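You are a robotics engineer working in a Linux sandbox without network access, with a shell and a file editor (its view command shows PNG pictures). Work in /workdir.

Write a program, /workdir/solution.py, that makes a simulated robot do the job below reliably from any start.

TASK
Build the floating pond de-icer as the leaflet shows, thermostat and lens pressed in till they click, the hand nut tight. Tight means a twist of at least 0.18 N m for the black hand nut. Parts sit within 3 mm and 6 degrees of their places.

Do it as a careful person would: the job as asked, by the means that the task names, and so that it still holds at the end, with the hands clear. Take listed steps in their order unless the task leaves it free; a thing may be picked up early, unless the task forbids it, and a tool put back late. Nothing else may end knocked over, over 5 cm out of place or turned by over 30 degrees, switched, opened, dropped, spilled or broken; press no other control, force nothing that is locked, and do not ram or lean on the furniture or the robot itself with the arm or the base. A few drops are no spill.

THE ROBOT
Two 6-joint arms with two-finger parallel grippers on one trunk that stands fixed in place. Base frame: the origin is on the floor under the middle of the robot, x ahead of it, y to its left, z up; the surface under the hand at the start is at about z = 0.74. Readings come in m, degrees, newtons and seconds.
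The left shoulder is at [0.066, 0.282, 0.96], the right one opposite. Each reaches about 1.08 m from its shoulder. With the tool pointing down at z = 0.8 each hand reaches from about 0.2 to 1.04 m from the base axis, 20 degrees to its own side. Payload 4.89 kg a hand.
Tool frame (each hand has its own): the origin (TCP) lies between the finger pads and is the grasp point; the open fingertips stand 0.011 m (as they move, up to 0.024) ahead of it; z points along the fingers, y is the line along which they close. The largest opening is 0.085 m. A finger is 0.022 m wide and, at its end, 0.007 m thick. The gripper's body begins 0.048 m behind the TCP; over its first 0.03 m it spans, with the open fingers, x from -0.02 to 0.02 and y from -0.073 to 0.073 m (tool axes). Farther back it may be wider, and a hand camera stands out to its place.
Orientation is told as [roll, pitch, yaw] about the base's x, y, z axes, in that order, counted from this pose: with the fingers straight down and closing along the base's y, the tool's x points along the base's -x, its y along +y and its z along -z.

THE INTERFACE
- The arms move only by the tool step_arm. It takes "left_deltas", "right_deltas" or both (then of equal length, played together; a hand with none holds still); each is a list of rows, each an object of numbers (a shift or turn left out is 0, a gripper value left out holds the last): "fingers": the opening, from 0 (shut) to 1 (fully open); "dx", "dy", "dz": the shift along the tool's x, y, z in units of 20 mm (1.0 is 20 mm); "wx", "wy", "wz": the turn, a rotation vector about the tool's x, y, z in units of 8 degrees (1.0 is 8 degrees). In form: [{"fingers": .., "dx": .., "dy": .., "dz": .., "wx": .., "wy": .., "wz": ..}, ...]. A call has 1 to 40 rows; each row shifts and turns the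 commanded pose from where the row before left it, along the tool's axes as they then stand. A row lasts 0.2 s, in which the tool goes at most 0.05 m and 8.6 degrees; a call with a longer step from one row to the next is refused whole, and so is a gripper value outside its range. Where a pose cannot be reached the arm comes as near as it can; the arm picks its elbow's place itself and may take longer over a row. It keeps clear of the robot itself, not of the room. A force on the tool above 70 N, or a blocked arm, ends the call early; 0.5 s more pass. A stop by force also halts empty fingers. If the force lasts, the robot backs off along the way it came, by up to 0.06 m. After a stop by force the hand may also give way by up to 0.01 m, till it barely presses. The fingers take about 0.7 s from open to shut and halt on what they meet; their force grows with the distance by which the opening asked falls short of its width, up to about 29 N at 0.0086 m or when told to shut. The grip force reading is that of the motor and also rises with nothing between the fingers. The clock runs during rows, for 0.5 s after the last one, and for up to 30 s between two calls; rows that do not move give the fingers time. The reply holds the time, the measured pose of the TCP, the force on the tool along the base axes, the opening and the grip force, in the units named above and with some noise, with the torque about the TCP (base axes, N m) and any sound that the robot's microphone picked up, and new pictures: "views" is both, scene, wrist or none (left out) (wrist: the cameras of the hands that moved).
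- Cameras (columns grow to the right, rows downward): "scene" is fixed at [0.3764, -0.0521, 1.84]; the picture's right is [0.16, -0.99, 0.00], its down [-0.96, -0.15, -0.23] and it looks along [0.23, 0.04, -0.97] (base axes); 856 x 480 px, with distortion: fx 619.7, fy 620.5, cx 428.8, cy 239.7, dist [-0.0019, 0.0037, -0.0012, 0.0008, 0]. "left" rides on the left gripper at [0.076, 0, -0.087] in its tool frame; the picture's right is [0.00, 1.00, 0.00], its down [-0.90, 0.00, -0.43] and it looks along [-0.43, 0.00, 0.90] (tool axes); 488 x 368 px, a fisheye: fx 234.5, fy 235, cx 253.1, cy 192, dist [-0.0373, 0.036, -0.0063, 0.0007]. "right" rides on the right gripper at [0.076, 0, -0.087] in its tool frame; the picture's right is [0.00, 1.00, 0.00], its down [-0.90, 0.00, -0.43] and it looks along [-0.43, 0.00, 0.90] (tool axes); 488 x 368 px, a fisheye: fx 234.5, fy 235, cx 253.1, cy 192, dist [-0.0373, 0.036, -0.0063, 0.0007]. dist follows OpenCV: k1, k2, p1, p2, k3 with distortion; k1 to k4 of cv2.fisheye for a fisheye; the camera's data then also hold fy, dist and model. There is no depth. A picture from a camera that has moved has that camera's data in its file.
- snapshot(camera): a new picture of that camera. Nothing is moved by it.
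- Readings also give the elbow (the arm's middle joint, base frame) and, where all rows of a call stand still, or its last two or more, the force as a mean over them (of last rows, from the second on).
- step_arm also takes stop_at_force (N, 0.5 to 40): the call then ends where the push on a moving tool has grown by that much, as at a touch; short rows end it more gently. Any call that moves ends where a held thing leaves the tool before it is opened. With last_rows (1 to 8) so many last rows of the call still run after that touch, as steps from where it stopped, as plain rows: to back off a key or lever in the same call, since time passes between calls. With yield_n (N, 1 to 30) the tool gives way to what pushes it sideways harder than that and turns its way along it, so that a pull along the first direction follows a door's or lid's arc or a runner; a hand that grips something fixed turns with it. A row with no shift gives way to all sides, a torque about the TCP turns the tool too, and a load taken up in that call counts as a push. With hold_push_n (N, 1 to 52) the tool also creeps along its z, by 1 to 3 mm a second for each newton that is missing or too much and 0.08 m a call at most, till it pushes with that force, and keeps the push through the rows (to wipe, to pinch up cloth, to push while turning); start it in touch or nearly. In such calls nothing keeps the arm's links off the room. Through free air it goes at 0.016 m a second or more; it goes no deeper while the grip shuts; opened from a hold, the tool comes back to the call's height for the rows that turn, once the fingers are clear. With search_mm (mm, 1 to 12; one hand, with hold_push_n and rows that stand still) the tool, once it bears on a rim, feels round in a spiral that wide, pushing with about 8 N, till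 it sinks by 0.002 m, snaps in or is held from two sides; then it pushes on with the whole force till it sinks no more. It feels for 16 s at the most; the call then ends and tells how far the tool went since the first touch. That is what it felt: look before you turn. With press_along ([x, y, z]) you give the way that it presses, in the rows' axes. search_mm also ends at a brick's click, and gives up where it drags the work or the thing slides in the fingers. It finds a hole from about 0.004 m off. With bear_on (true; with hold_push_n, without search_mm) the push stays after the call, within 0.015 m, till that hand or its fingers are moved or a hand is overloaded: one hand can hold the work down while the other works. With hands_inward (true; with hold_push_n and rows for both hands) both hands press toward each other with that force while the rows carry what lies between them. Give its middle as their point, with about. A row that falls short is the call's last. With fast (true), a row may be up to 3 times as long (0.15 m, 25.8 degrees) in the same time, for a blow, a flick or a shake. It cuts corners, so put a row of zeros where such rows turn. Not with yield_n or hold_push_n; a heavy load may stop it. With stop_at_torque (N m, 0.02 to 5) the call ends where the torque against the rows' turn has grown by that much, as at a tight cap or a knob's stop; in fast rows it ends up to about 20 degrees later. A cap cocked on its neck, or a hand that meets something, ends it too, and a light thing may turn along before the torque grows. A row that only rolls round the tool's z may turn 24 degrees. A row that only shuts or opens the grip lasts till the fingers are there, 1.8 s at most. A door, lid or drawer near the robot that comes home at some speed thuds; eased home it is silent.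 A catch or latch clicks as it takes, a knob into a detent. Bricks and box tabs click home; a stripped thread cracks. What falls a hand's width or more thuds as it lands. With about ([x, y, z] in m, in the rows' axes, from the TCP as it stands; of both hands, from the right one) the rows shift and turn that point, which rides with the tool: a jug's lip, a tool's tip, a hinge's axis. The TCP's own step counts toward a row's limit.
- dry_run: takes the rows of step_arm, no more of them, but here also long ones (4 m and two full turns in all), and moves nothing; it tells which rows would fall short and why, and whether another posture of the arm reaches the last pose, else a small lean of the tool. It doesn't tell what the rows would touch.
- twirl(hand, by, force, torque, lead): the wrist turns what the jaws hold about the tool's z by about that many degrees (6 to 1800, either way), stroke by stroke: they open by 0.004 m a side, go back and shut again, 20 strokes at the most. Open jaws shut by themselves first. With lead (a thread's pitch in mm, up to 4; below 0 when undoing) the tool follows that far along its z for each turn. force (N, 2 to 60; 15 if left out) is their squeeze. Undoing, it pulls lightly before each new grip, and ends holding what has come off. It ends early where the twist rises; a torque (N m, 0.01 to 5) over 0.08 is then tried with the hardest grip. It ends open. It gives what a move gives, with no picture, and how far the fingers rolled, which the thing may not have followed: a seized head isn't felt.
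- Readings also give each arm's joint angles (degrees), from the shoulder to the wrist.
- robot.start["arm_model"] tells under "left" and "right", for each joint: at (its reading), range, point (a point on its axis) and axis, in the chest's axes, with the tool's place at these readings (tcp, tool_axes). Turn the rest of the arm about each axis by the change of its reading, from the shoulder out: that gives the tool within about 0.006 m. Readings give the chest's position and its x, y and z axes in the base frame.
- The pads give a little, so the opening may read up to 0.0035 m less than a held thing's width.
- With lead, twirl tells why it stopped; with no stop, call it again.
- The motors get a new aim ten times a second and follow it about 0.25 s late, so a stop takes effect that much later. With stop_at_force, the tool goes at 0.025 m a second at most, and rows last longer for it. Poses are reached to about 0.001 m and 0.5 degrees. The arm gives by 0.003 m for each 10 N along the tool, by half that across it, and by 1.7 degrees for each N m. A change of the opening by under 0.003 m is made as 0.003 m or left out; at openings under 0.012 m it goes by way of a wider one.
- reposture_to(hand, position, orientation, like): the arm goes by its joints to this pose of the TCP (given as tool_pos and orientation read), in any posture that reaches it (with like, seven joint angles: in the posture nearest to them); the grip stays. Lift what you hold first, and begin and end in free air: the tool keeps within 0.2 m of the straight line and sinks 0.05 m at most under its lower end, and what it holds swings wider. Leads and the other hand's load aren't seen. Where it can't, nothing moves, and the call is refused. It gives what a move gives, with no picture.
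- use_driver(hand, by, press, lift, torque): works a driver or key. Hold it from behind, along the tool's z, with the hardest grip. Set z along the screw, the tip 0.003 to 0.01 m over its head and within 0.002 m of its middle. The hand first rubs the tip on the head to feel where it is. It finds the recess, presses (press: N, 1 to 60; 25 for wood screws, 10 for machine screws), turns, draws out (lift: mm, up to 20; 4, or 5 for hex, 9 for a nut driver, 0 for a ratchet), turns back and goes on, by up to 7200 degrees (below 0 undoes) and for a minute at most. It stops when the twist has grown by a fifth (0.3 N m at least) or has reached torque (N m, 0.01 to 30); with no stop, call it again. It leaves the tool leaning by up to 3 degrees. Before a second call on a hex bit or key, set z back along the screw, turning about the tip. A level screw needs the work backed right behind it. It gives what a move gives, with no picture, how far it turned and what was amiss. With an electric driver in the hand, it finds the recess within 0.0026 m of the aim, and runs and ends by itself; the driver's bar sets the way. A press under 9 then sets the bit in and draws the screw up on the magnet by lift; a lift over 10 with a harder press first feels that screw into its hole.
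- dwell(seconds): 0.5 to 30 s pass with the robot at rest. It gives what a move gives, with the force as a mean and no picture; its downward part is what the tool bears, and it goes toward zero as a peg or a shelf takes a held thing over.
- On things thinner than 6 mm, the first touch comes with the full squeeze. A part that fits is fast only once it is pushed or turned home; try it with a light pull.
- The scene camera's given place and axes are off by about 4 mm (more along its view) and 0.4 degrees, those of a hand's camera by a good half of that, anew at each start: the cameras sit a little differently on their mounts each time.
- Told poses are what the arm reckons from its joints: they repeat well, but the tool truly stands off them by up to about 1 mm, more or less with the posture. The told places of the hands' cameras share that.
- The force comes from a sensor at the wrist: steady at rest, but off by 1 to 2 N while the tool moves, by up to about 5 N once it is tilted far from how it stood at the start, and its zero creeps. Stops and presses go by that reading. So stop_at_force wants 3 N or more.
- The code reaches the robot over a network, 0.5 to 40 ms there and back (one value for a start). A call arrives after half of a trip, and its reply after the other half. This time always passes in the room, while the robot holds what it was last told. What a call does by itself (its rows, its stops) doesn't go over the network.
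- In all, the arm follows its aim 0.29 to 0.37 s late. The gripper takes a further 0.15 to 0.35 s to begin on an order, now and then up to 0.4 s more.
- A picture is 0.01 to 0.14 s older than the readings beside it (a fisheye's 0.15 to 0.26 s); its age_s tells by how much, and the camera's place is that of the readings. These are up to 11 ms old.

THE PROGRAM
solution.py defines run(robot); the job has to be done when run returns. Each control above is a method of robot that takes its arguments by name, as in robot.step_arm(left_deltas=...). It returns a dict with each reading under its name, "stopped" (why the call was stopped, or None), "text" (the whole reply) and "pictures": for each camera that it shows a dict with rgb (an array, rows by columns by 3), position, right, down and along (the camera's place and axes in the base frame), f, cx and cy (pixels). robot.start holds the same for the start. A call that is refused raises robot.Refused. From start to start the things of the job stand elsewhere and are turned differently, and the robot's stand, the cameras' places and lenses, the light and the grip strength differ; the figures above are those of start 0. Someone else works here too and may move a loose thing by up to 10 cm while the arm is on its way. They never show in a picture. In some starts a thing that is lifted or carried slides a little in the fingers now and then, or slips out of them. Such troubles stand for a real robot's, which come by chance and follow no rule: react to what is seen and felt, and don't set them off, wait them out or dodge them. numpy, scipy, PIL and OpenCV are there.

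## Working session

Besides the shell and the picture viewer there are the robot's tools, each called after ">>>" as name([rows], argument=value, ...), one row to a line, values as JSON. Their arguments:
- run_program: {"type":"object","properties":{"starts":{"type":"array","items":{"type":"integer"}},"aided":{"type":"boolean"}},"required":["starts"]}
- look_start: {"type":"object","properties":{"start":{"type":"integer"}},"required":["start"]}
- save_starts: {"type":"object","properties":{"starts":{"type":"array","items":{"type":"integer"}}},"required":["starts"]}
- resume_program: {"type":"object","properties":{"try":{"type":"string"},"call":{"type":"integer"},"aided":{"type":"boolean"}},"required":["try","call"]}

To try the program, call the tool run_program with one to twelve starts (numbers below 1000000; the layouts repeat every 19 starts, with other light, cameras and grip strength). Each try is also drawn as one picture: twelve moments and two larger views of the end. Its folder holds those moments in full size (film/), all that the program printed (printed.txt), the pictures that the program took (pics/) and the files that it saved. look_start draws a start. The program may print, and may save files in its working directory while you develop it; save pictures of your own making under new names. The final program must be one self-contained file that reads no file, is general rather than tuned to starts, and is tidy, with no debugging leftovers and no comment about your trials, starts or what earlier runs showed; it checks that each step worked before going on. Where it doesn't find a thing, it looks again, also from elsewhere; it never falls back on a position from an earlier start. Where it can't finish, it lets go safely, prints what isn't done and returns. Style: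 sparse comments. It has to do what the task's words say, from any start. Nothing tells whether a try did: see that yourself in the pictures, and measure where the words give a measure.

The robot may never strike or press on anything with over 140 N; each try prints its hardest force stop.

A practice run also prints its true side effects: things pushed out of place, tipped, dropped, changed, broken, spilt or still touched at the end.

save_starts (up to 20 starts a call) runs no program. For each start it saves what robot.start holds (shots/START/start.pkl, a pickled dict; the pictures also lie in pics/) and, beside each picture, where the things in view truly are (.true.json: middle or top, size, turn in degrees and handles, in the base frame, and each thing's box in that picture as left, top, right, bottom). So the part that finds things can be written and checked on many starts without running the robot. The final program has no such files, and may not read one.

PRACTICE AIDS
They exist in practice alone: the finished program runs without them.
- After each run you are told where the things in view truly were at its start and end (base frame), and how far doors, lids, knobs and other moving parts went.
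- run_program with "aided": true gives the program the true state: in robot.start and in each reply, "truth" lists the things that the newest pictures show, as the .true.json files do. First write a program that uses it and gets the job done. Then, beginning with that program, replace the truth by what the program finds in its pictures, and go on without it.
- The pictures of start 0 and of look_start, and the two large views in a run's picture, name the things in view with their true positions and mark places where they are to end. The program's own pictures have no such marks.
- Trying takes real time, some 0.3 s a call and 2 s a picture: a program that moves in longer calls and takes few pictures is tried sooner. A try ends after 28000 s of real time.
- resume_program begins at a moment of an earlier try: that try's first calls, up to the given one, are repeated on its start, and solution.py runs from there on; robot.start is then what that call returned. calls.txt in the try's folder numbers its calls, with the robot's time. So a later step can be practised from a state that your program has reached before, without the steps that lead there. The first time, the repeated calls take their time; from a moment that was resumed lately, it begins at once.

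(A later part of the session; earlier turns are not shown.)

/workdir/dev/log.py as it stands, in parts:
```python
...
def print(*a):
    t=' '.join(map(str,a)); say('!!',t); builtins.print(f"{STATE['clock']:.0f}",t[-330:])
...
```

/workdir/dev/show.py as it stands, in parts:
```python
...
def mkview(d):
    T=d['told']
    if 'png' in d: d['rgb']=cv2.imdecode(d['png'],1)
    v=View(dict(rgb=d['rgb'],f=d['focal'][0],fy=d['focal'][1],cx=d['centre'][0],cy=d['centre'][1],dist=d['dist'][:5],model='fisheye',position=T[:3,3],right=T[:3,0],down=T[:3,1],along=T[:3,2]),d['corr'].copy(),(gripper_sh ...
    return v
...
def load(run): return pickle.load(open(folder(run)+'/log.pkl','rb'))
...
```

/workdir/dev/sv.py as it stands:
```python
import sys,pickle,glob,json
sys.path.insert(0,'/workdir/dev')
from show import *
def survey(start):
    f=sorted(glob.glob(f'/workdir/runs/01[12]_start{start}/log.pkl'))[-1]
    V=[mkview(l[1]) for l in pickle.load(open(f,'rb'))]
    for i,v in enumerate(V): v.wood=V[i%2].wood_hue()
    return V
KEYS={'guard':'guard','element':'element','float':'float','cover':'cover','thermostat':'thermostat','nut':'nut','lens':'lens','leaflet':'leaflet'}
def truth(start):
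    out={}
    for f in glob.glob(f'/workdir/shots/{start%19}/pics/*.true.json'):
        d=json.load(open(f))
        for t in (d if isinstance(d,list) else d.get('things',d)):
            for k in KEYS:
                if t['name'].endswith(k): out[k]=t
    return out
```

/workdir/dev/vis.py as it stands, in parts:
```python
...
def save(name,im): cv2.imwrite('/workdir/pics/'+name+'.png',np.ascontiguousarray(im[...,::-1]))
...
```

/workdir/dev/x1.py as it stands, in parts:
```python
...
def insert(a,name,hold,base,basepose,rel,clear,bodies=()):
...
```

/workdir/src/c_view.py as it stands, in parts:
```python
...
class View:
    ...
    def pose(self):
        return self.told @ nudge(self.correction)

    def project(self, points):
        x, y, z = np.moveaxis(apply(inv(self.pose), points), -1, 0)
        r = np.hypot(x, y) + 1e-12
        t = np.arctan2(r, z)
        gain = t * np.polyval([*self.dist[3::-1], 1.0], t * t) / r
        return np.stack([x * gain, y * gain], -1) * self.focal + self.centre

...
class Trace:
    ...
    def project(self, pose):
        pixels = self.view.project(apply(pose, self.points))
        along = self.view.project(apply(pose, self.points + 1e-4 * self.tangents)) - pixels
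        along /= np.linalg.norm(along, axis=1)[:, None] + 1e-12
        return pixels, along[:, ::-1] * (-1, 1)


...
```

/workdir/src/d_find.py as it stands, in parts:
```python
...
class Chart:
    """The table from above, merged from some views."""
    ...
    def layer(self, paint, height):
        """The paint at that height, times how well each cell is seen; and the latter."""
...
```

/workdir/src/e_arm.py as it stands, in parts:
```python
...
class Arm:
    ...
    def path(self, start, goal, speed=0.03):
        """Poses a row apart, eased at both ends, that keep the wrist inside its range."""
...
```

View /workdir/runs/018_start53/film.png

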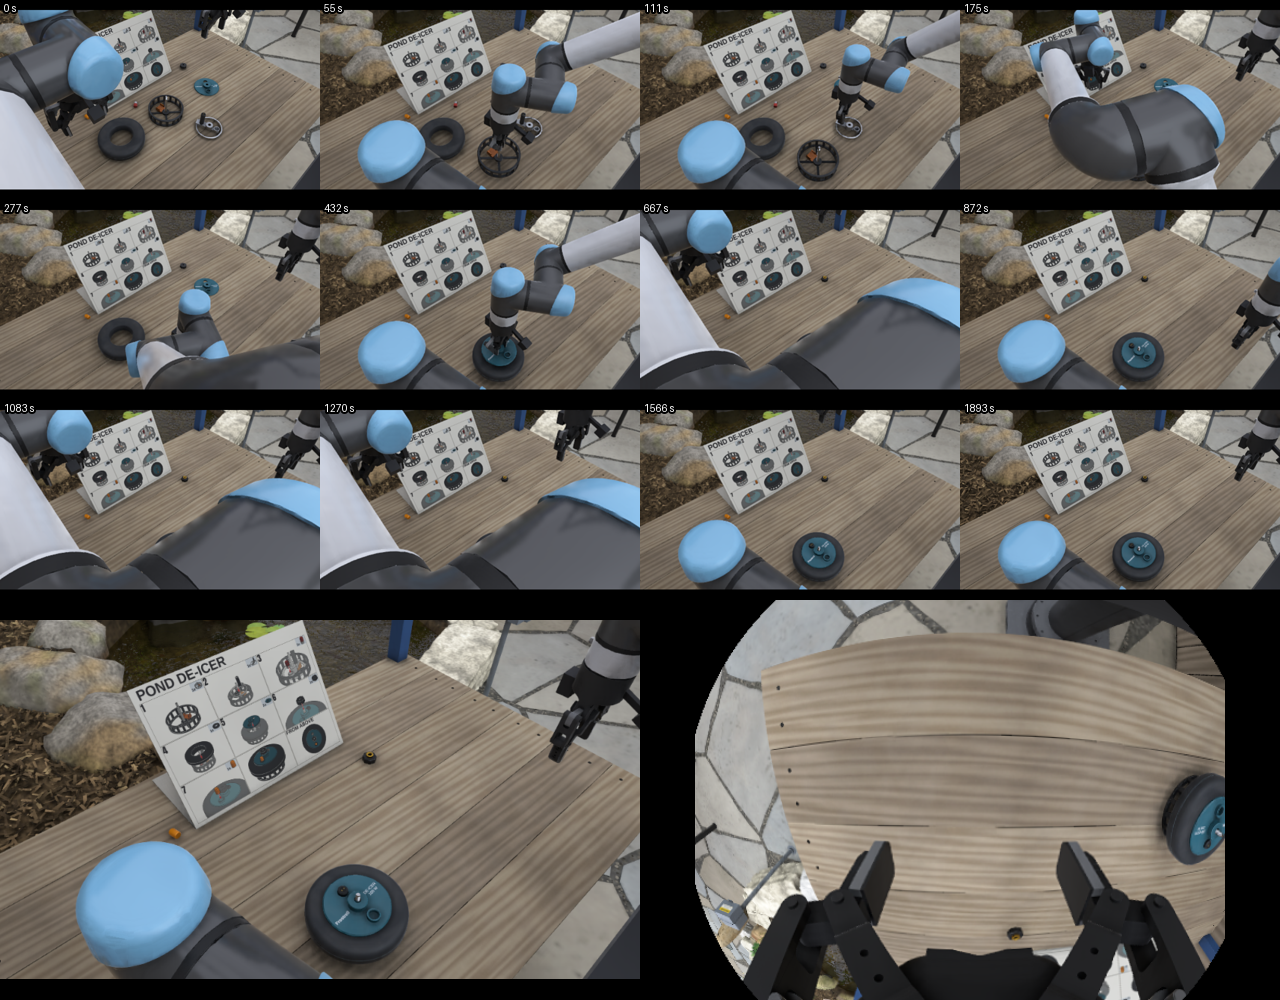

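```bash
cd /workdir && cat > /tmp/t2.py <<'EOF'
import sys; sys.path.insert(0,'/workdir/dev')
from show import *
L=load('18:53'); ims=[]
for i in (70,71,72,73,74,75):
    v=mkview(L[i][1]); print(i,L[i][1]['side'],np.round(v.pose[:3,3],3),list(L[i][1]['truth']))
v=mkview(L[70][1]); cv2.imwrite('/tmp/a.png',v.rgb[...,::-1])
c=Chart([v],(.78,-.25),.12); a,_=c.layer('dark',10); k=np.unravel_index(cv2.blur(a,(9,9)).argmax(),a.shape); P=c.points[k]; print(P)
for i in (66,68,70,72,74):
    v=mkview(L[i][1]); u=v.project(P+(0,0,.01) if i>68 else np.array([.839,-.327,.75])); k=5
    im=cv2.warpAffine(v.rgb,np.array([[k,0,200-k*u[0]],[0,k,200-k*u[1]]]),(400,400),flags=cv2.INTER_CUBIC); ims.append((255*(im/255)**.7).astype(np.uint8))
save('a',grid_(ims,5))
EOF
python3 /tmp/t2.py; grep -A14 'nut has slid' -B8 runs/018_start60/trace.txt | cut -c1-170 | head -12; grep -B3 -A10 'nut has slipped' runs/018_start60/trace.txt | cut -c1-170; awk '$1>880 && $1<1075' runs/018_start60/trace.txt | grep -v 'fit cover' | cut -c1-170 | head -60
```

```text
70 right [ 0.614 -0.202  0.982] []
71 right [ 0.713 -0.265  0.982] []
72 left [0.433 0.252 1.151] []
73 right [ 0.43  -0.251  1.158] []
74 left [0.672 0.253 1.15 ] []
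75 right [ 0.668 -0.251  1.157] []
[ 0.765 -0.268  0.74 ]
  526.9 pick #257 right nut 
  530.6   v81 fit nut (778.4,-99.5,-0.0) yaw -22.8 tilt 0.0 m 0.68 moved 0.0  | true (778,-100,9) yaw 135 tilt 0
  534.9   v82 fit nut (778.0,-99.3,-0.0) yaw -22.8 tilt 0.0 m 0.55 moved 0.4  | true (778,-100,9) yaw 135 tilt 0
  540.3   picked (777.9,-99.2,50.1) yaw 22.4 tilt 0.1 w 0.0313
  540.3 bring #265 right
  543.2   v83 hold nut [-0.2, 1.0, 0.0, -0.0, 0.0, -0.5] (722.8,-63.2,35.5) yaw -44.9 tilt 0.2  | true (722,-64,45) yaw 112 tilt 0
  543.2 line_up #267 right cover
  547.9   v84 hold nut [failed] (561.9,1.5,117.7) yaw -45.4 tilt 0.2  | true (561,0,129) yaw 112 tilt 0
  547.9 !! Trying again: the nut has slid in the fingers.
  547.9 recover #269
  549.5 put #270 right (500.0,-250.0,0.0) yaw -45.4 tilt 0.2
  559.4    >> #272 right {'stop_at_force': 3.5} r20 ok [] z 28.4 F [0.5, 0.5, 1.1] Tz 0.0 w 0.0313
  589.7   v89 hold nut [-0.8, 1.0, 0.0, 0.0, 0.0, 0.8] (524.6,-168.3,35.1) yaw -1.3 tilt 0.0  | true (524,-169,45) yaw 112 tilt 0
  589.7 line_up #289 right cover
  591.6    >> #290 right {} r6 the held thing left the tool; the commanded pose is now the measured one [] z 160.0 F [0.1, 0.1, -0.2] Tz -0.01 w 0.0
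  591.6 !! Trying again: the nut has slipped out of the fingers.
  591.6 recover #290
  591.6 mount #290 nut
  591.6 find_work #290 right cover
  595.9   v90 fit cover (561.6,1.1,68.7) yaw -0.5 tilt 0.0 m 0.87 moved 0.2  | true (562,0,77) yaw 0 tilt 0
  595.9 glance #292 nut
  600.2   v91 fit nut (523.3,-168.4,-0.0) yaw 0.6 tilt 0.0 m 0.80 moved 1.6  | true (523,-169,9) yaw 112 tilt 0
  600.2 pick #294 right nut 
  604.5   v92 fit nut (523.0,-168.5,-0.0) yaw 0.0 tilt 0.0 m 0.77 moved 0.3  | true (523,-169,9) yaw 112 tilt 0
  608.9   v93 fit nut (523.0,-168.7,-0.0) yaw -0.2 tilt 0.0 m 0.52 moved 0.2  | true (523,-169,9) yaw 112 tilt 0
  614.6   picked (522.9,-169.0,49.8) yaw 45.0 tilt 0.0 w 0.0313
  880.5 glance #406 lens
  883.4   v106 plug lens (499.2,247.4,8.0) yaw -1.5 tilt 90.0 q 0.98 lead 2.4  | true (498,248,8) yaw -90 tilt 90
  886.5   v107 plug lens (498.6,248.1,8.0) yaw 0.2 tilt 90.0 q 0.98 lead 4.5  | true (498,248,8) yaw -90 tilt 90
  886.5 relocate #410 left lens
  886.5 pick #410 left lens 
  892.4   v108 study lens (499.4,247.3,8.0) yaw 1.2 tilt 90.0 doubt -1.8  | true (498,248,8) yaw -90 tilt 90
  896.7   v109 study lens (499.6,247.9,8.0) yaw -0.3 tilt 90.0 doubt -2.7  | true (498,248,8) yaw -90 tilt 90
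  901.4   picked (517.1,247.7,44.3) yaw -0.1 tilt 54.9 w 0.0158
  901.4 put #418 left (498.6,248.1,11.0) yaw 45.2 tilt 0.0
  907.6    >> #420 left {'stop_at_force': 3.5} r4 the held thing left the tool; the commanded pose is now the measured one [] z 56.6 F [-2.6, -0.3, -2.9] Tz -0.08 w 0.0
  911.2 glance #422 lens
  918.3   v111 plug lens (474.7,162.1,8.0) yaw 73.5 tilt 90.0 q 0.98 lead 2.2  | true (474,163,8) yaw 164 tilt 90
  923.0   v112 plug lens (473.3,162.9,8.0) yaw 74.0 tilt 90.0 q 0.99 lead 3.9  | true (474,163,8) yaw 164 tilt 90
  923.0 relocate #428 left lens
  923.0 pick #428 left lens 
  929.1   v113 study lens (474.0,163.1,8.0) yaw 74.0 tilt 90.0 doubt -2.0  | true (474,163,8) yaw 164 tilt 90
  933.5   v114 study lens (473.8,163.2,8.0) yaw 74.0 tilt 90.0 doubt -2.7  | true (474,163,8) yaw 164 tilt 90
  938.1   picked (479.0,180.0,44.0) yaw 74.0 tilt 55.2 w 0.0158
  938.1 put #436 left (473.3,162.9,11.0) yaw 29.0 tilt 0.0
  947.7    >> #438 left {'stop_at_force': 3.5} r20 ok [] z 29.2 F [-3.3, -2.3, -2.9] Tz 0.07 w 0.0158
  951.3 glance #440 lens
  955.9   v115 plug lens (474.4,163.2,11.0) yaw 0.0 tilt 0.0 q 0.99 lead -0.6  | true (473,164,11) yaw -80 tilt 0
  960.6   v116 plug lens (472.9,163.6,11.0) yaw 0.0 tilt 0.0 q 1.00 lead 0.1  | true (473,164,11) yaw -80 tilt 0
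  960.6 pick #444 left lens 
  965.8   v117 study lens (474.7,163.3,11.0) yaw 0.0 tilt 0.0 doubt -0.5  | true (473,164,11) yaw -80 tilt 0
  970.2   v118 study lens (475.0,163.8,11.0) yaw 0.0 tilt 0.0 doubt -3.1  | true (473,164,11) yaw -80 tilt 0
  974.8   picked (475.1,163.7,55.6) yaw -14.9 tilt 0.1 w 0.0158
  974.8 bring #452 left
  977.6   v119 hold lens [0.0, 0.3, 0.0, 0.0, -0.0, -0.0] (489.8,155.8,46.3) yaw 14.1 tilt 0.0  | true (488,156,46) yaw -66 tilt 0
  977.6 line_up #454 left cover
  982.4   v120 hold lens [0.0, 0.5, 0.0, -0.0, -0.0, 0.0] (525.8,1.7,131.5) yaw 14.1 tilt 0.0  | true (525,1,131) yaw -66 tilt 0
  983.9   v121 hold lens [0.0, 0.2, 0.0, -0.0, -0.0, 0.0] (527.0,0.1,131.5) yaw 14.1 tilt 0.0  | true (526,-1,131) yaw -66 tilt 0
  989.7   lowered gap 13.1
  989.7   v122 hold lens [0.0, -0.4, 0.0, -0.0, -0.0, 0.0] (527.1,-0.4,97.8) yaw 14.1 tilt 0.0  | true (526,-1,98) yaw -66 tilt 0
  994.3    >> #463 left {'stop_at_force': 4.5} r13 ok [] z 115.0 F [0.3, 0.1, -1.2] Tz 0.0 w 0.0158
  995.6   v123 hold lens [0.0, -0.1, 0.0, -0.0, -0.0, -0.0] (527.0,0.3,94.3) yaw 14.1 tilt 0.0  | true (526,0,94) yaw -66 tilt 0
  999.1    >> #467 left {'stop_at_force': 4.5} r8 ok [] z 115.5 F [0.3, -0.7, -0.7] Tz 0.01 w 0.0158
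 1000.5   v124 hold lens [0.0, 0.1, 0.0, -0.0, -0.0, -0.0] (526.3,-0.1,94.8) yaw 14.1 tilt 0.0  | true (525,0,95) yaw -66 tilt 0
 1004.2    >> #471 left {'stop_at_force': 4.5} r8 ok [] z 115.0 F [0.6, -0.7, 0.0] Tz 0.03 w 0.0158
 1005.5   v125 hold lens [0.0, -0.4, 0.0, 0.0, -0.0, -0.0] (527.3,0.1,94.1) yaw 14.1 tilt 0.0  | true (526,0,94) yaw -66 tilt 0
 1009.0    >> #475 left {'stop_at_force': 4.5} r8 ok [] z 115.0 F [0.2, -1.7, -0.7] Tz 0.02 w 0.0158
 1010.4   v126 hold lens [0.0, 0.5, 0.0, 0.0, 0.0, -0.0] (526.1,1.1,94.3) yaw 14.6 tilt 0.0  | true (525,1,94) yaw -65 tilt 0
 1014.1    >> #479 left {'stop_at_force': 4.5} r8 ok [] z 115.5 F [0.4, -0.6, 0.0] Tz 0.01 w 0.0158
 1015.4   v127 hold lens [0.0, -0.0, 0.0, 0.0, -0.0, -0.0] (524.9,0.1,94.1) yaw 14.6 tilt 0.0  | true (524,0,94) yaw -65 tilt 0
 1018.7    >> #483 left {'stop_at_force': 4.5} r7 ok [] z 115.9 F [-0.2, -0.2, -0.7] Tz 0.01 w 0.0158
 1020.0   v128 hold lens [0.0, -0.3, 0.0, -0.0, -0.0, -0.0] (525.9,-0.8,94.9) yaw 14.1 tilt 0.0  | true (524,-1,95) yaw -66 tilt 1
 1023.6    >> #487 left {'stop_at_force': 4.5} r8 ok [] z 115.8 F [-0.3, -0.5, 0.7] Tz 0.03 w 0.0158
 1025.0   v129 hold lens [0.0, -0.0, 0.0, 0.0, -0.0, -0.0] (527.6,0.1,94.6) yaw 14.1 tilt 0.0  | true (526,0,95) yaw -66 tilt 0
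 1028.5    >> #491 left {'stop_at_force': 4.5} r7 ok [] z 115.6 F [0.5, -0.8, -0.2] Tz 0.03 w 0.0158
 1029.8   v130 hold lens [-0.0, -0.4, -0.0, 0.0, -0.0, 0.0] (526.6,0.8,94.7) yaw 14.1 tilt 0.0  | true (525,1,95) yaw -66 tilt 0
 1033.3    >> #495 left {'stop_at_force': 4.5} r8 ok [] z 117.0 F [0.8, -0.6, 0.5] Tz 0.03 w 0.0158
 1034.6   v131 hold lens [0.0, 0.5, 0.0, -0.0, -0.0, 0.0] (525.8,3.0,95.9) yaw 14.1 tilt 0.0  | true (524,3,96) yaw -66 tilt 0
 1038.3    >> #499 left {'stop_at_force': 4.5} r8 ok [] z 117.2 F [0.4, -1.2, -0.3] Tz 0.03 w 0.0158
 1039.6   v132 hold lens [0.0, -0.0, 0.0, 0.0, 0.0, -0.0] (524.3,1.6,95.9) yaw 14.6 tilt 0.0  | true (523,1,96) yaw -65 tilt 1
 1043.3    >> #503 left {'stop_at_force': 4.5} r8 ok [] z 117.0 F [-0.1, -0.6, -0.4] Tz 0.03 w 0.0158
 1044.6   v133 hold lens [0.0, 0.1, 0.0, 0.0, 0.0, -0.0] (523.6,0.1,95.9) yaw 14.6 tilt 0.0  | true (522,-1,96) yaw -65 tilt 1
 1048.2    >> #507 left {'stop_at_force': 4.5} r8 ok [] z 116.8 F [-0.1, -0.5, 0.3] Tz 0.02 w 0.0158
 1049.6   v134 hold lens [0.0, 0.1, 0.0, 0.0, -0.0, -0.0] (524.3,-1.0,96.0) yaw 14.1 tilt 0.0  | true (523,-1,96) yaw -66 tilt 1
 1053.2    >> #511 left {'stop_at_force': 4.5} r8 ok [] z 116.9 F [0.3, -1.1, 0.2] Tz 0.04 w 0.0158
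 1054.5   v135 hold lens [0.0, 0.1, 0.0, 0.0, -0.0, -0.0] (525.2,-2.2,96.2) yaw 14.1 tilt 0.0  | true (524,-3,96) yaw -66 tilt 1
```

View /workdir/pics/a.png

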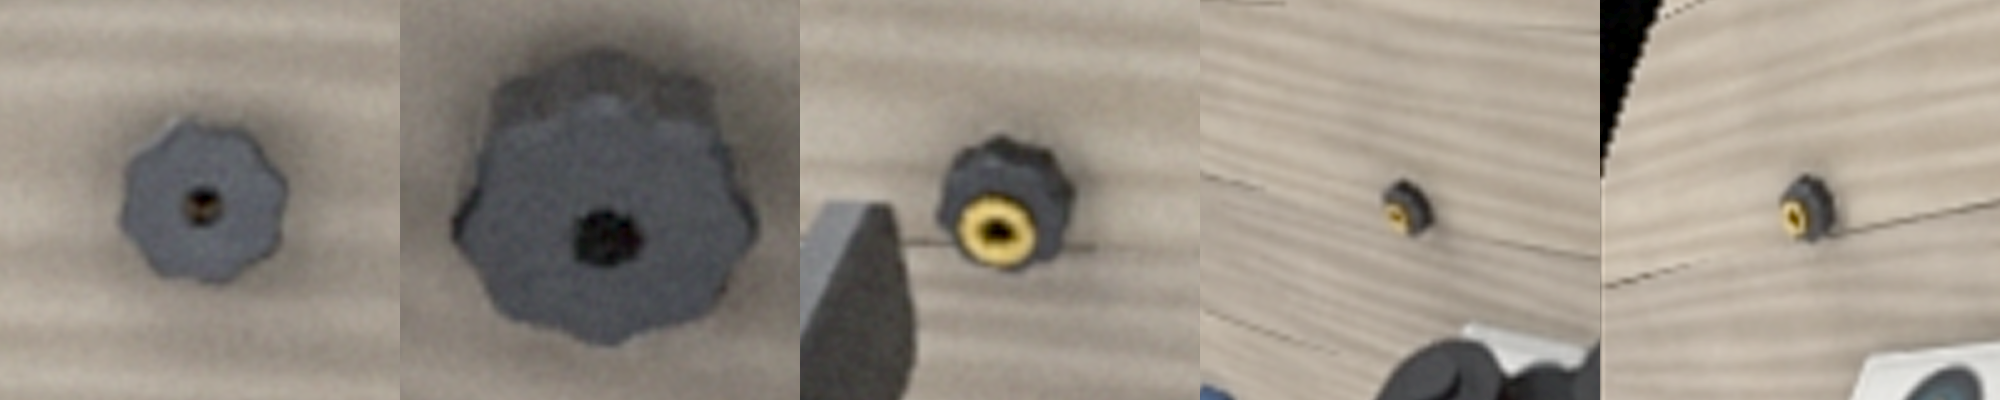

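```bash
cd /workdir && awk '$1>1095 && $1<1175' runs/018_start60/trace.txt | grep -v 'study\|plug' | cut -c1-160 | tail -22; echo; awk '$1>700 && $1<790' runs/018_start69/trace.txt | grep  '>>\|hold' | cut -c1-150 | sed 's/\[.*\] (/(/' | head -24; awk '$1>835' runs/018_start69/trace.txt | cut -c1-160 | tail -16; for d in runs/01[578]_*; do echo -n "${d#runs/0} "; awk '/mount.*lens/{f=1} f&&/(line_up|find_work .* cover)/{g=1} g&&/stop_at_force/{match($0,/: [0-9.]+\}/); a=substr($0,RSTART+2,RLENGTH-3); match($0,/ z [0-9.]+/); printf "%s:%.1f%s ", a, substr($0,RSTART+3,RLENGTH-3)-(a==5||a>=18?120:109.2), ($0~/snap/?"*":"")}' $d/trace.txt | sed 's/3.5:[-0-9.]* //g' | cut -c1-230; echo; done | grep .
```

```text
 1109.2   v141 hold lens [0.0, 0.3, -0.0, 0.0, 0.0, 0.0] (525.3,167.2,46.1) yaw -0.5 tilt 0.0  | true (524,167,46) yaw -66 tilt 0
 1109.2 line_up #539 left cover
 1114.0   v142 hold lens [-0.0, 0.2, 2.2, 0.0, 0.0, 0.0] (525.9,0.0,128.6) yaw -0.5 tilt 0.0  | true (524,0,130) yaw -64 tilt 0
 1114.0   v142 fit cover (561.2,-0.5,68.7) yaw -0.4 tilt 0.0 m 0.61 moved 0.8  | true (560,0,77) yaw 0 tilt 0
 1115.5   v143 hold lens [-0.0, 0.3, -0.0, 0.0, -0.0, 0.0] (525.7,0.2,130.9) yaw -0.5 tilt 0.0  | true (524,0,132) yaw -64 tilt 0
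 1115.5   v143 fit cover (561.2,-0.3,68.7) yaw -0.4 tilt 0.0 m 0.62 moved 0.2  | true (560,0,77) yaw 0 tilt 0
 1121.3   lowered gap 12.3
 1121.3   v144 hold lens [-0.0, -0.3, 0.0, 0.0, -0.0, 0.0] (526.8,-0.7,97.0) yaw -0.5 tilt 0.0  | true (525,-1,98) yaw -64 tilt 0
 1121.3   v144 fit cover (560.6,-0.5,68.7) yaw -0.4 tilt 0.0 m 0.44 moved 0.6  | true (560,0,77) yaw 0 tilt 0
 1125.5    >> #548 left {'stop_at_force': 4.5} r11 ok [] z 116.4 F [1.2, 0.0, 0.2] Tz 0.03 w 0.0155
 1126.8   v145 hold lens [-0.0, -0.1, 0.0, 0.0, 0.0, 0.0] (526.0,-0.3,93.3) yaw -0.5 tilt 0.0  | true (525,0,94) yaw -64 tilt 0
 1126.8   v145 fit cover (560.6,-0.5,68.7) yaw -0.4 tilt 0.0 m 0.43 moved 0.0  | true (560,0,77) yaw 0 tilt 0
 1131.2    >> #552 left {'stop_at_force': 4.5} r12 ok [] z 112.8 F [0.2, -0.1, 0.4] Tz 0.03 w 0.0155
 1131.2   lowered gap 0.9
 1131.2 release #552 left
 1135.0 click #554 lens
 1135.0 find_work #554 left cover
 1138.4   v146 fit cover (560.1,-0.8,68.7) yaw -0.7 tilt 0.0 m 0.47 moved 0.5  | true (560,-1,77) yaw 0 tilt 0
 1146.6    >> #559 left {'stop_at_force': 5} r17 ok [] z 121.4 F [0.3, -0.1, 0.6] Tz 0.02 w 0.0
 1149.3    >> #560 left {'stop_at_force': 18} r11 ok [] z 121.4 F [0.2, 0.1, 1.9] Tz 0.01 w 0.0
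 1153.1    >> #561 left {'stop_at_force': 28} r16 ok ['heard: snap'] z 120.2 F [0.2, 1.0, 2.3] Tz 0.02 w 0.0
 1155.4 recover #562

  706.2   v80 hold lens (525.6,-165.9,46.2) yaw -4.3 tilt 0.1  | true (524,-167,46) yaw -104 tilt 0
  710.9   v81 hold lens (526.1,3.6,132.0) yaw -4.3 tilt 0.1  | true (525,3,132) yaw -104 tilt 0
  712.3   v82 hold lens (527.1,2.8,131.7) yaw -4.3 tilt 0.1  | true (526,2,132) yaw -104 tilt 0
  718.0   v83 hold lens (527.3,2.9,98.4) yaw -4.3 tilt 0.1  | true (526,2,98) yaw -104 tilt 0
  722.5    >> #331 right {'stop_at_force': 4.5} r13 ok [] z 114.6 F [0.1, 0.6, -0.3] Tz -0.03 w 0.0156
  723.8   v84 hold lens (527.0,3.4,94.3) yaw -4.3 tilt 0.1  | true (526,3,94) yaw -104 tilt 0
  727.2    >> #335 right {'stop_at_force': 4.5} r8 ok [] z 114.8 F [0.3, 0.5, 0.2] Tz 0.0 w 0.0156
  728.5   v85 hold lens (527.6,2.9,94.4) yaw -4.3 tilt 0.1  | true (526,2,94) yaw -104 tilt 0
  731.9    >> #339 right {'stop_at_force': 4.5} r8 ok [] z 115.0 F [0.5, 0.2, 0.1] Tz -0.01 w 0.0156
  733.2   v86 hold lens (528.1,3.8,94.4) yaw -4.3 tilt 0.1  | true (527,3,94) yaw -104 tilt 0
  736.7    >> #343 right {'stop_at_force': 4.5} r8 ok [] z 114.6 F [0.9, 0.2, -0.1] Tz 0.0 w 0.0156
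  738.0   v87 hold lens (527.2,4.2,94.4) yaw -4.3 tilt 0.1  | true (526,3,94) yaw -104 tilt 0
  741.4    >> #347 right {'stop_at_force': 4.5} r8 ok [] z 114.9 F [1.1, 1.2, 0.2] Tz -0.01 w 0.0156
  742.7   v88 hold lens (526.3,3.2,94.5) yaw -4.3 tilt 0.1  | true (525,2,94) yaw -104 tilt 0
  746.2    >> #351 right {'stop_at_force': 4.5} r8 ok [] z 115.4 F [0.9, 0.7, 0.5] Tz -0.01 w 0.0156
  747.4   v89 hold lens (526.8,2.3,95.3) yaw -4.3 tilt 0.1  | true (526,1,95) yaw -104 tilt 0
  750.7    >> #355 right {'stop_at_force': 4.5} r7 ok [] z 116.4 F [-0.2, 0.3, 0.9] Tz -0.02 w 0.0156
  752.0   v90 hold lens (529.1,2.6,95.7) yaw -4.3 tilt 0.1  | true (528,2,96) yaw -104 tilt 0
  755.6    >> #359 right {'stop_at_force': 4.5} r9 ok [] z 115.6 F [0.6, 0.4, 0.1] Tz 0.0 w 0.0156
  756.9   v91 hold lens (528.7,4.3,95.1) yaw -4.3 tilt 0.1  | true (527,3,95) yaw -104 tilt 0
  760.3    >> #363 right {'stop_at_force': 4.5} r7 ok [] z 115.8 F [0.9, 0.6, 0.5] Tz -0.01 w 0.0156
  761.5   v92 hold lens (527.2,5.1,95.1) yaw -4.3 tilt 0.1  | true (526,4,95) yaw -104 tilt 0
  764.9    >> #367 right {'stop_at_force': 4.5} r8 ok [] z 115.8 F [1.0, 0.2, -0.3] Tz -0.02 w 0.0156
  766.2   v93 hold lens (526.0,4.5,95.4) yaw -4.3 tilt 0.1  | true (525,4,95) yaw -104 tilt 0
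  838.9   v103 hold lens [-0.0, 0.1, 0.0, 0.0, 0.0, 0.0] (525.8,3.9,131.0) yaw -4.2 tilt 0.1  | true (524,3,131) yaw -108 tilt 0
  838.9   v103 fit cover (562.0,1.0,68.7) yaw -3.6 tilt 0.0 m 0.72 moved 0.6  | true (561,1,77) yaw -4 tilt 0
  840.3   v104 hold lens [-0.0, -0.3, -0.0, 0.0, 0.0, 0.0] (526.6,3.0,131.3) yaw -3.7 tilt 0.1  | true (525,2,131) yaw -108 tilt 0
  840.3   v104 fit cover (561.9,0.7,68.7) yaw -3.6 tilt 0.0 m 0.68 moved 0.2  | true (561,1,77) yaw -4 tilt 0
  846.0   lowered gap 12.5
  846.0   v105 hold lens [-0.0, 0.2, 0.0, 0.0, -0.0, 0.0] (526.7,3.1,97.2) yaw -3.7 tilt 0.1  | true (525,2,97) yaw -108 tilt 0
  846.0   v105 fit cover (561.8,0.9,68.7) yaw -3.6 tilt 0.0 m 0.70 moved 0.1  | true (561,1,77) yaw -4 tilt 0
  851.1    >> #416 right {'stop_at_force': 4.5} r16 ok [] z 111.7 F [0.6, 0.9, 0.6] Tz 0.0 w 0.0161
  851.1   lowered gap 1.6
  851.1 release #416 right
  855.2 click #418 lens
  855.2 find_work #418 right cover
  858.5   v106 fit cover (561.2,1.0,68.7) yaw -3.9 tilt 0.0 m 0.70 moved 0.7  | true (561,0,77) yaw -4 tilt 0
  866.6    >> #423 right {'stop_at_force': 5} r16 ok [] z 121.8 F [0.2, 0.9, 1.2] Tz 0.0 w 0.0
  869.2    >> #424 right {'stop_at_force': 18} r11 ok ['heard: snap'] z 120.4 F [0.0, 0.7, 2.0] Tz 0.01 w 0.0
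  871.5 recover #425
15_start48 5:-10.3 8:-0.3 18:-0.3 28:-0.4 40:-0.3 
15_start49 5:-4.2 10:5.9 15:2.0 8:1.1 18:1.1 28:-0.1* 
15_start50 5:-9.6 8:0.8 18:-0.5* 
15_start51 5:-8.6 8:0.7 18:-0.1* 
15_start52 5:-8.6 8:1.0 18:-0.3* 
15_start53 5:-8.4 8:1.4 18:0.7* 
15_start54 5:-4.9 10:5.4 15:2.0 8:0.7 18:-0.4* 
15_start55 5:-2.7 10:7.6 15:3.8 8:1.5 18:0.7* 
15_start56 
15_start65 5:-9.0 8:1.1 18:1.1 28:-0.1* 
17_start52 4.5:-5.1 4.5:-4.7 4.5:-8.7 5:1.2 18:0.1* 
17_start53 
17_start56 4.5:-8.9 5:1.1 18:0.0* 
17_start58 4.5:-2.0 4.5:-2.0 4.5:-1.2 4.5:-2.0 4.5:-3.3 4.5:-1.5 4.5:-1.3 4.5:-0.7 4.5:-1.0 4.5:-2.2 4.5:-2.8 4.5:-6.6 10:4.1 15:4.1 5:1.0 18:1.0 28:-0.2* 
18_start53 
18_start59 4.5:-5.2 4.5:-5.2 4.5:-5.3 4.5:-8.9 5:1.1 18:0.0* 
18_start60 4.5:-5.0 4.5:-4.5 4.5:-5.0 4.5:-5.0 4.5:-4.5 4.5:-4.1 4.5:-4.2 4.5:-4.4 4.5:-3.0 4.5:-2.8 4.5:-3.0 4.5:-3.2 4.5:-3.1 4.5:-3.4 4.5:-3.6 4.5:-7.2 5:1.4 18:1.4 28:0.2* 
18_start61 4.5:-3.9 4.5:-3.6 4.5:-3.9 10:6.9 15:6.7 5:0.8 18:0.7 28:-0.4* 
18_start62 4.5:-5.5 4.5:-9.0 5:1.0 18:-0.4* 
18_start63 4.5:-5.0 4.5:-4.4 4.5:-8.9 5:1.3 18:0.1* 
18_start64 4.5:-8.4 5:1.3 18:-0.1* 
18_start66 4.5:-5.7 4.5:-9.18:0.0* 
18_start67 4.5:-8.6 5:1.3 18:1.2 28:-0.1* 
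18_start68 4.5:-4.2 4.5:-4.6 4.5:-8.6 5:1.2 18:0.1* 
18_start69 4.5:-5.4 4.5:-5.2 4.5:-5.0 4.5:-5.4 4.5:-5.1 4.5:-4.6 4.5:-3.6 4.5:-4.4 4.5:-4.2 4.5:-4.2 4.5:-4.5 4.5:-3.5 4.5:-3.3 4.5:-3.4 4.5:-8.18:0.4* 
18_start70 4.5:-9.5 5:1.2 18:1.1 28:0.1* 
```

```bash
cd /workdir && for d in runs/01[4578]_*; do echo -n "${d#runs/0} "; awk '/mount.*thermostat/{f=1} /mount.*float/{f=0} f&&/(line_up|find_work .* element)/{g=1} g&&f&&/stop_at_force/{match($0,/: [0-9.]+\}/); a=substr($0,RSTART+2,RLENGTH-3); match($0,/ z [0-9.]+/); z=substr($0,RSTART+3,RLENGTH-3); if(a!=3.5) printf "%s:%.1f%s ", a, z-($NF<0.005?65.4:53.9), ($0~/snap/?"*":"")}' $d/trace.txt | cut -c1-200; echo; done | grep : | sed 's/_start/:/'; grep -A12 'line_up.*cover' runs/018_start61/trace.txt | tail -12 | cut -c1-150
```

```text
15:48 5:1.2 8:0.6 18:-0.9* 
15:49 5:1.3 8:1.2 18:1.1 28:-0.5* 
15:50 5:1.4 8:0.4 18:0.1 28:-0.7* 
15:51 5:1.1 8:1.0 18:-0.4* 
15:52 5:1.2 8:0.5 18:-0.7* 
15:53 5:8.3 10:1.6 8:1.1 18:0.1* 
15:54 5:1.5 8:1.2 18:0.6 28:-0.5* 
15:55 5:1.5 8:0.8 18:0.7 28:-0.7* 
15:56 5:1.2 8:1.6 18:0.4* 
15:65 5:1.2 8:0.0 18:-1.0* 
17:52 4.5:1.0 5:0.8 18:-0.5* 
17:56 4.5:8.0 10:1.5 5:1.6 18:0.2* 
17:58 4.5:1.7 5:1.2 18:-0.3* 
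18:53 4.5:6.8 10:1.3 5:1.3 18:-0.1* 
18:59 4.5:1.2 5:0.9 18:0.6 28:-0.8* 
18:60 4.5:1.4 5:0.7 18:-0.7* 
18:61 4.5:8.3 10:1.8 5:0.0 18:-1.2* 
18:62 4.5:0.7 5:1.5 18:0.3* 
18:63 4.5:1.5 5:1.0 18:-0.5* 
18:64 4.5:7.9 10:1.8 5:1.0 18:-0.1* 
18:66 4.5:1.3 5:1.7 18:1.5 28:0.4* 
18:67 4.5:7.7 10:1.3 5:1.0 18:-0.1* 
18:68 4.5:1.0 5:1.1 18:-0.2* 
18:69 4.5:1.5 5:1.6 18:1.5 28:-0.1* 
18:70 4.5:0.8 5:0.4 18:-0.7* 
  917.9   v110 hold lens [0.0, 0.6, -0.0, 0.0, -0.0, -0.0] (459.9,143.0,130.9) yaw -21.3 tilt 0.1  | true (460,142,130) yaw -51 tilt 0
  917.9   v110 fit cover (498.0,140.0,68.7) yaw -6.9 tilt 0.0 m 0.70 moved 2.7  | true (498,140,77) yaw -6 tilt 0
  919.2   v111 hold lens [-0.0, -0.0, 0.0, -0.0, 0.0, 0.0] (462.7,144.3,131.1) yaw -22.3 tilt 0.1  | true (462,143,130) yaw -52 tilt 0
  919.2   v111 fit cover (497.8,139.9,68.7) yaw -6.9 tilt 0.0 m 0.60 moved 0.2  | true (498,140,77) yaw -6 tilt 0
  924.8   lowered gap 12.2
  924.8   v112 hold lens [-0.0, -0.2, 0.0, -0.0, 0.0, -0.0] (462.7,144.1,96.9) yaw -22.3 tilt 0.1  | true (462,143,96) yaw -52 tilt 0
  924.8   v112 fit cover (497.7,139.6,68.7) yaw -6.9 tilt 0.0 m 0.53 moved 0.4  | true (498,140,77) yaw -6 tilt 0
  928.5    >> #440 left {'stop_at_force': 4.5} r9 ok [] z 116.1 F [1.5, 0.1, 0.1] Tz 0.02 w 0.0157
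  929.8   v113 hold lens [-0.0, 0.0, 2.0, -0.0, 0.0, -0.0] (463.2,144.1,93.0) yaw -22.3 tilt 0.1  | true (462,143,94) yaw -52 tilt 0
  929.8   v113 fit cover (497.3,140.4,68.7) yaw -6.9 tilt 0.0 m 0.47 moved 0.9  | true (498,140,77) yaw -6 tilt 0
  933.0    >> #444 left {'stop_at_force': 4.5} r7 ok [] z 116.4 F [0.8, 0.1, 0.6] Tz 0.01 w 0.0157
  934.3   v114 hold lens [0.0, 0.0, -0.0, -0.0, 0.0, -0.0] (461.5,144.6,93.3) yaw -22.3 tilt 0.1  | true (461,144,95) yaw -52 tilt 1awk: fatal: cannot open file `runs/014_start40/trace.txt' for reading: No such file or directory
awk: fatal: cannot open file `runs/014_start41/trace.txt' for reading: No such file or directory
awk: fatal: cannot open file `runs/014_start42/trace.txt' for reading: No such file or directory
awk: fatal: cannot open file `runs/014_start43/trace.txt' for reading: No such file or directory
awk: fatal: cannot open file `runs/014_start44/trace.txt' for reading: No such file or directory
awk: fatal: cannot open file `runs/014_start45/trace.txt' for reading: No such file or directory
awk: fatal: cannot open file `runs/014_start46/trace.txt' for reading: No such file or directory
awk: fatal: cannot open file `runs/014_start47/trace.txt' for reading: No such file or directory
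```

```bash
cd /workdir && grep -n "PLUGS\|plug_on_table\|Plug\b\|lying(" src/*.py | cut -c1-170; cat dev/t_find.py
```

```text
src/b_shapes.py:152:class Plug:
src/b_shapes.py:163:PLUGS = {
src/b_shapes.py:164:    'thermostat': Plug('red', [(8, -2.5), (8, 11.5), (7, 12.5)], [(8, -12.5), (8, -2.5)]),
src/b_shapes.py:165:    'lens': Plug('amber', [(8, -11), (8, 8), (6.5, 11)]),
src/d_find.py:117:def lying(pose):
src/d_find.py:123:    return placed(*pose[:2, 3], 0, heading(pose[:3, 2] if lying(pose) else pose[:3, 0]))
src/d_find.py:126:def plug_on_table(name, x, y, yaw, pitch):
src/d_find.py:128:    return placed(x, y, 8 * MM if pitch == 90 else PLUGS[name].length / 2, yaw) @ turn('y', pitch)
src/d_find.py:137:        self.view, self.plug = view, PLUGS[name]
src/d_find.py:170:        return self.climb(pose, footing(pose), [step, step, 0, 0, 0, 4 * step * lying(pose)], rounds)
src/d_find.py:176:    starts = [plug_on_table(name, *pose[:2, 3], yaw, pitch)
src/d_find.py:179:    ways = [pose] + [pose @ UPSIDE_DOWN] * int(lying(pose))
src/d_find.py:186:    tops = [apply(seat, (x * MM, y * MM, PLUGS[name].length / 2)) for x in (-3, 0, 3) for y in (-3, 0, 3)]
src/d_find.py:187:    return view.sample(view.paints[PLUGS[name].paint], view.project(np.array([tops]))).mean() > 0.6
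src/f_bench.py:108:    return grasp_of(pose, (13.6 - PLUGS[name].length / MM / 2, 0, 1.5, 16, 40), 0, 55)
src/f_bench.py:115:    if lying(pose):
src/f_bench.py:116:        ways = [((0, 0, 2, PLUGS[name].length / MM if yaw % 180 else 16, 40), yaw + skew, 5 * (yaw % 180) + 25 * abs(skew))
src/g_handler.py:111:        if name in PLUGS:
src/g_handler.py:152:        if name in PLUGS:
src/g_handler.py:172:        if doubt + self.study(arm, name) > 2 and not lying(places[name]):
src/g_handler.py:209:        for yaw in [heading(pose[:3, 2])] if lying(pose) else range(-135, 136, 45):
src/g_handler.py:210:            flip = np.eye(4) if lying(pose) else inv(plug_on_table(name, *pose[:2, 3], yaw, 0)) @ pose
src/g_handler.py:211:            grasp = slanted_grasp(name, plug_on_table(name, 0, 0, 0, 90))
src/g_handler.py:215:                    goal = plug_on_table(name, *spot, yaw + change, 0 if lying(pose) else 90) @ flip
src/g_handler.py:216:                    if self.can_hold(arm, grasp, name, goal) and (lying(goal) or self.mounting_grasp(arm, name, goal)):
src/g_handler.py:223:            if lying(pose):
src/g_handler.py:224:                goals = [plug_on_table(name, *spot, arm.sign * yaw, 90) for yaw in (45, 90, 0, -45, -90)]
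src/g_handler.py:236:            tippings = self.tippings(arm, name, pose) if name in PLUGS and pose[2, 2] < 0.5 else ()
src/g_handler.py:245:        rise = 0 if arm.load not in PLUGS else 8 * MM if lying(pose) else PLUGS[arm.load].length / 2
src/h_job.py:60:        if name in PLUGS:
src/h_job.py:118:        if name in PLUGS:
src/h_job.py:244:            arm.feel(raised(goal, (end - beyond) * MM), 4.5, 0.001 if arm.load in PLUGS and beyond else 0.002)
src/h_job.py:260:        if name in PLUGS:
src/h_job.py:318:        goal = self.touch(arm, raised(bench.seat(name), PLUGS[name].length / 2)[:3, 3])
import sys,time; sys.path.insert(0,'/workdir/dev')
from sv import *
ims=[]
RAD=dict(float=.09,guard=.075,cover=.06,element=.057,nut=.018,thermostat=.012,lens=.012)
for s in range(19,38):
    V=survey(s); T=truth(s); t0=time.process_time()
    C=Chart(V[:4],(.7,0),.7); line=f'{s} '
    L,_=C.find('leaflet',yaws=range(-12,13,2))
    taken=[(L@shift(x,y),.06) for x in (.05,.12,.2,.28) for y in np.linspace(-.16,.16,5)]
    for n in RAD:
        oth=taken+[(placed(*T[m]['centre'][:2]),RAD[m]+RAD[n]*.7) for m in RAD if m!=n]
        p,sc=C.find(n,oth)
        vals=[]
        i,j=np.round((p[:2,3]-C.points[0,0,:2])/C.CELL).astype(int)
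        x,y,_=np.moveaxis((C.points-p[:3,3])/MM,-1,0)
        for paint,h,reg,sh in PATTERNS[n]: vals.append(round(float(C.layer(paint,h)[0][reg(x,y)].mean()),2))
        q,s2=C.find(n,oth+[(p,RAD[n]+.02)])
        line+=f'{n[:4]} {sc:.2f}/{s2:.2f}'+(f'@{np.round(q[:2,3],2)}' if s2>.6 else '')+(f'{vals}' if n in ('element','nut') else '')+' | '
    print(line)
    w,seen=C.layer('wood',0); ims.append(cv2.resize(np.uint8(np.dstack([w,w,seen])*255)[::-1,::-1],(300,300),interpolation=cv2.INTER_AREA))
save('a',grid_(ims,5))
```

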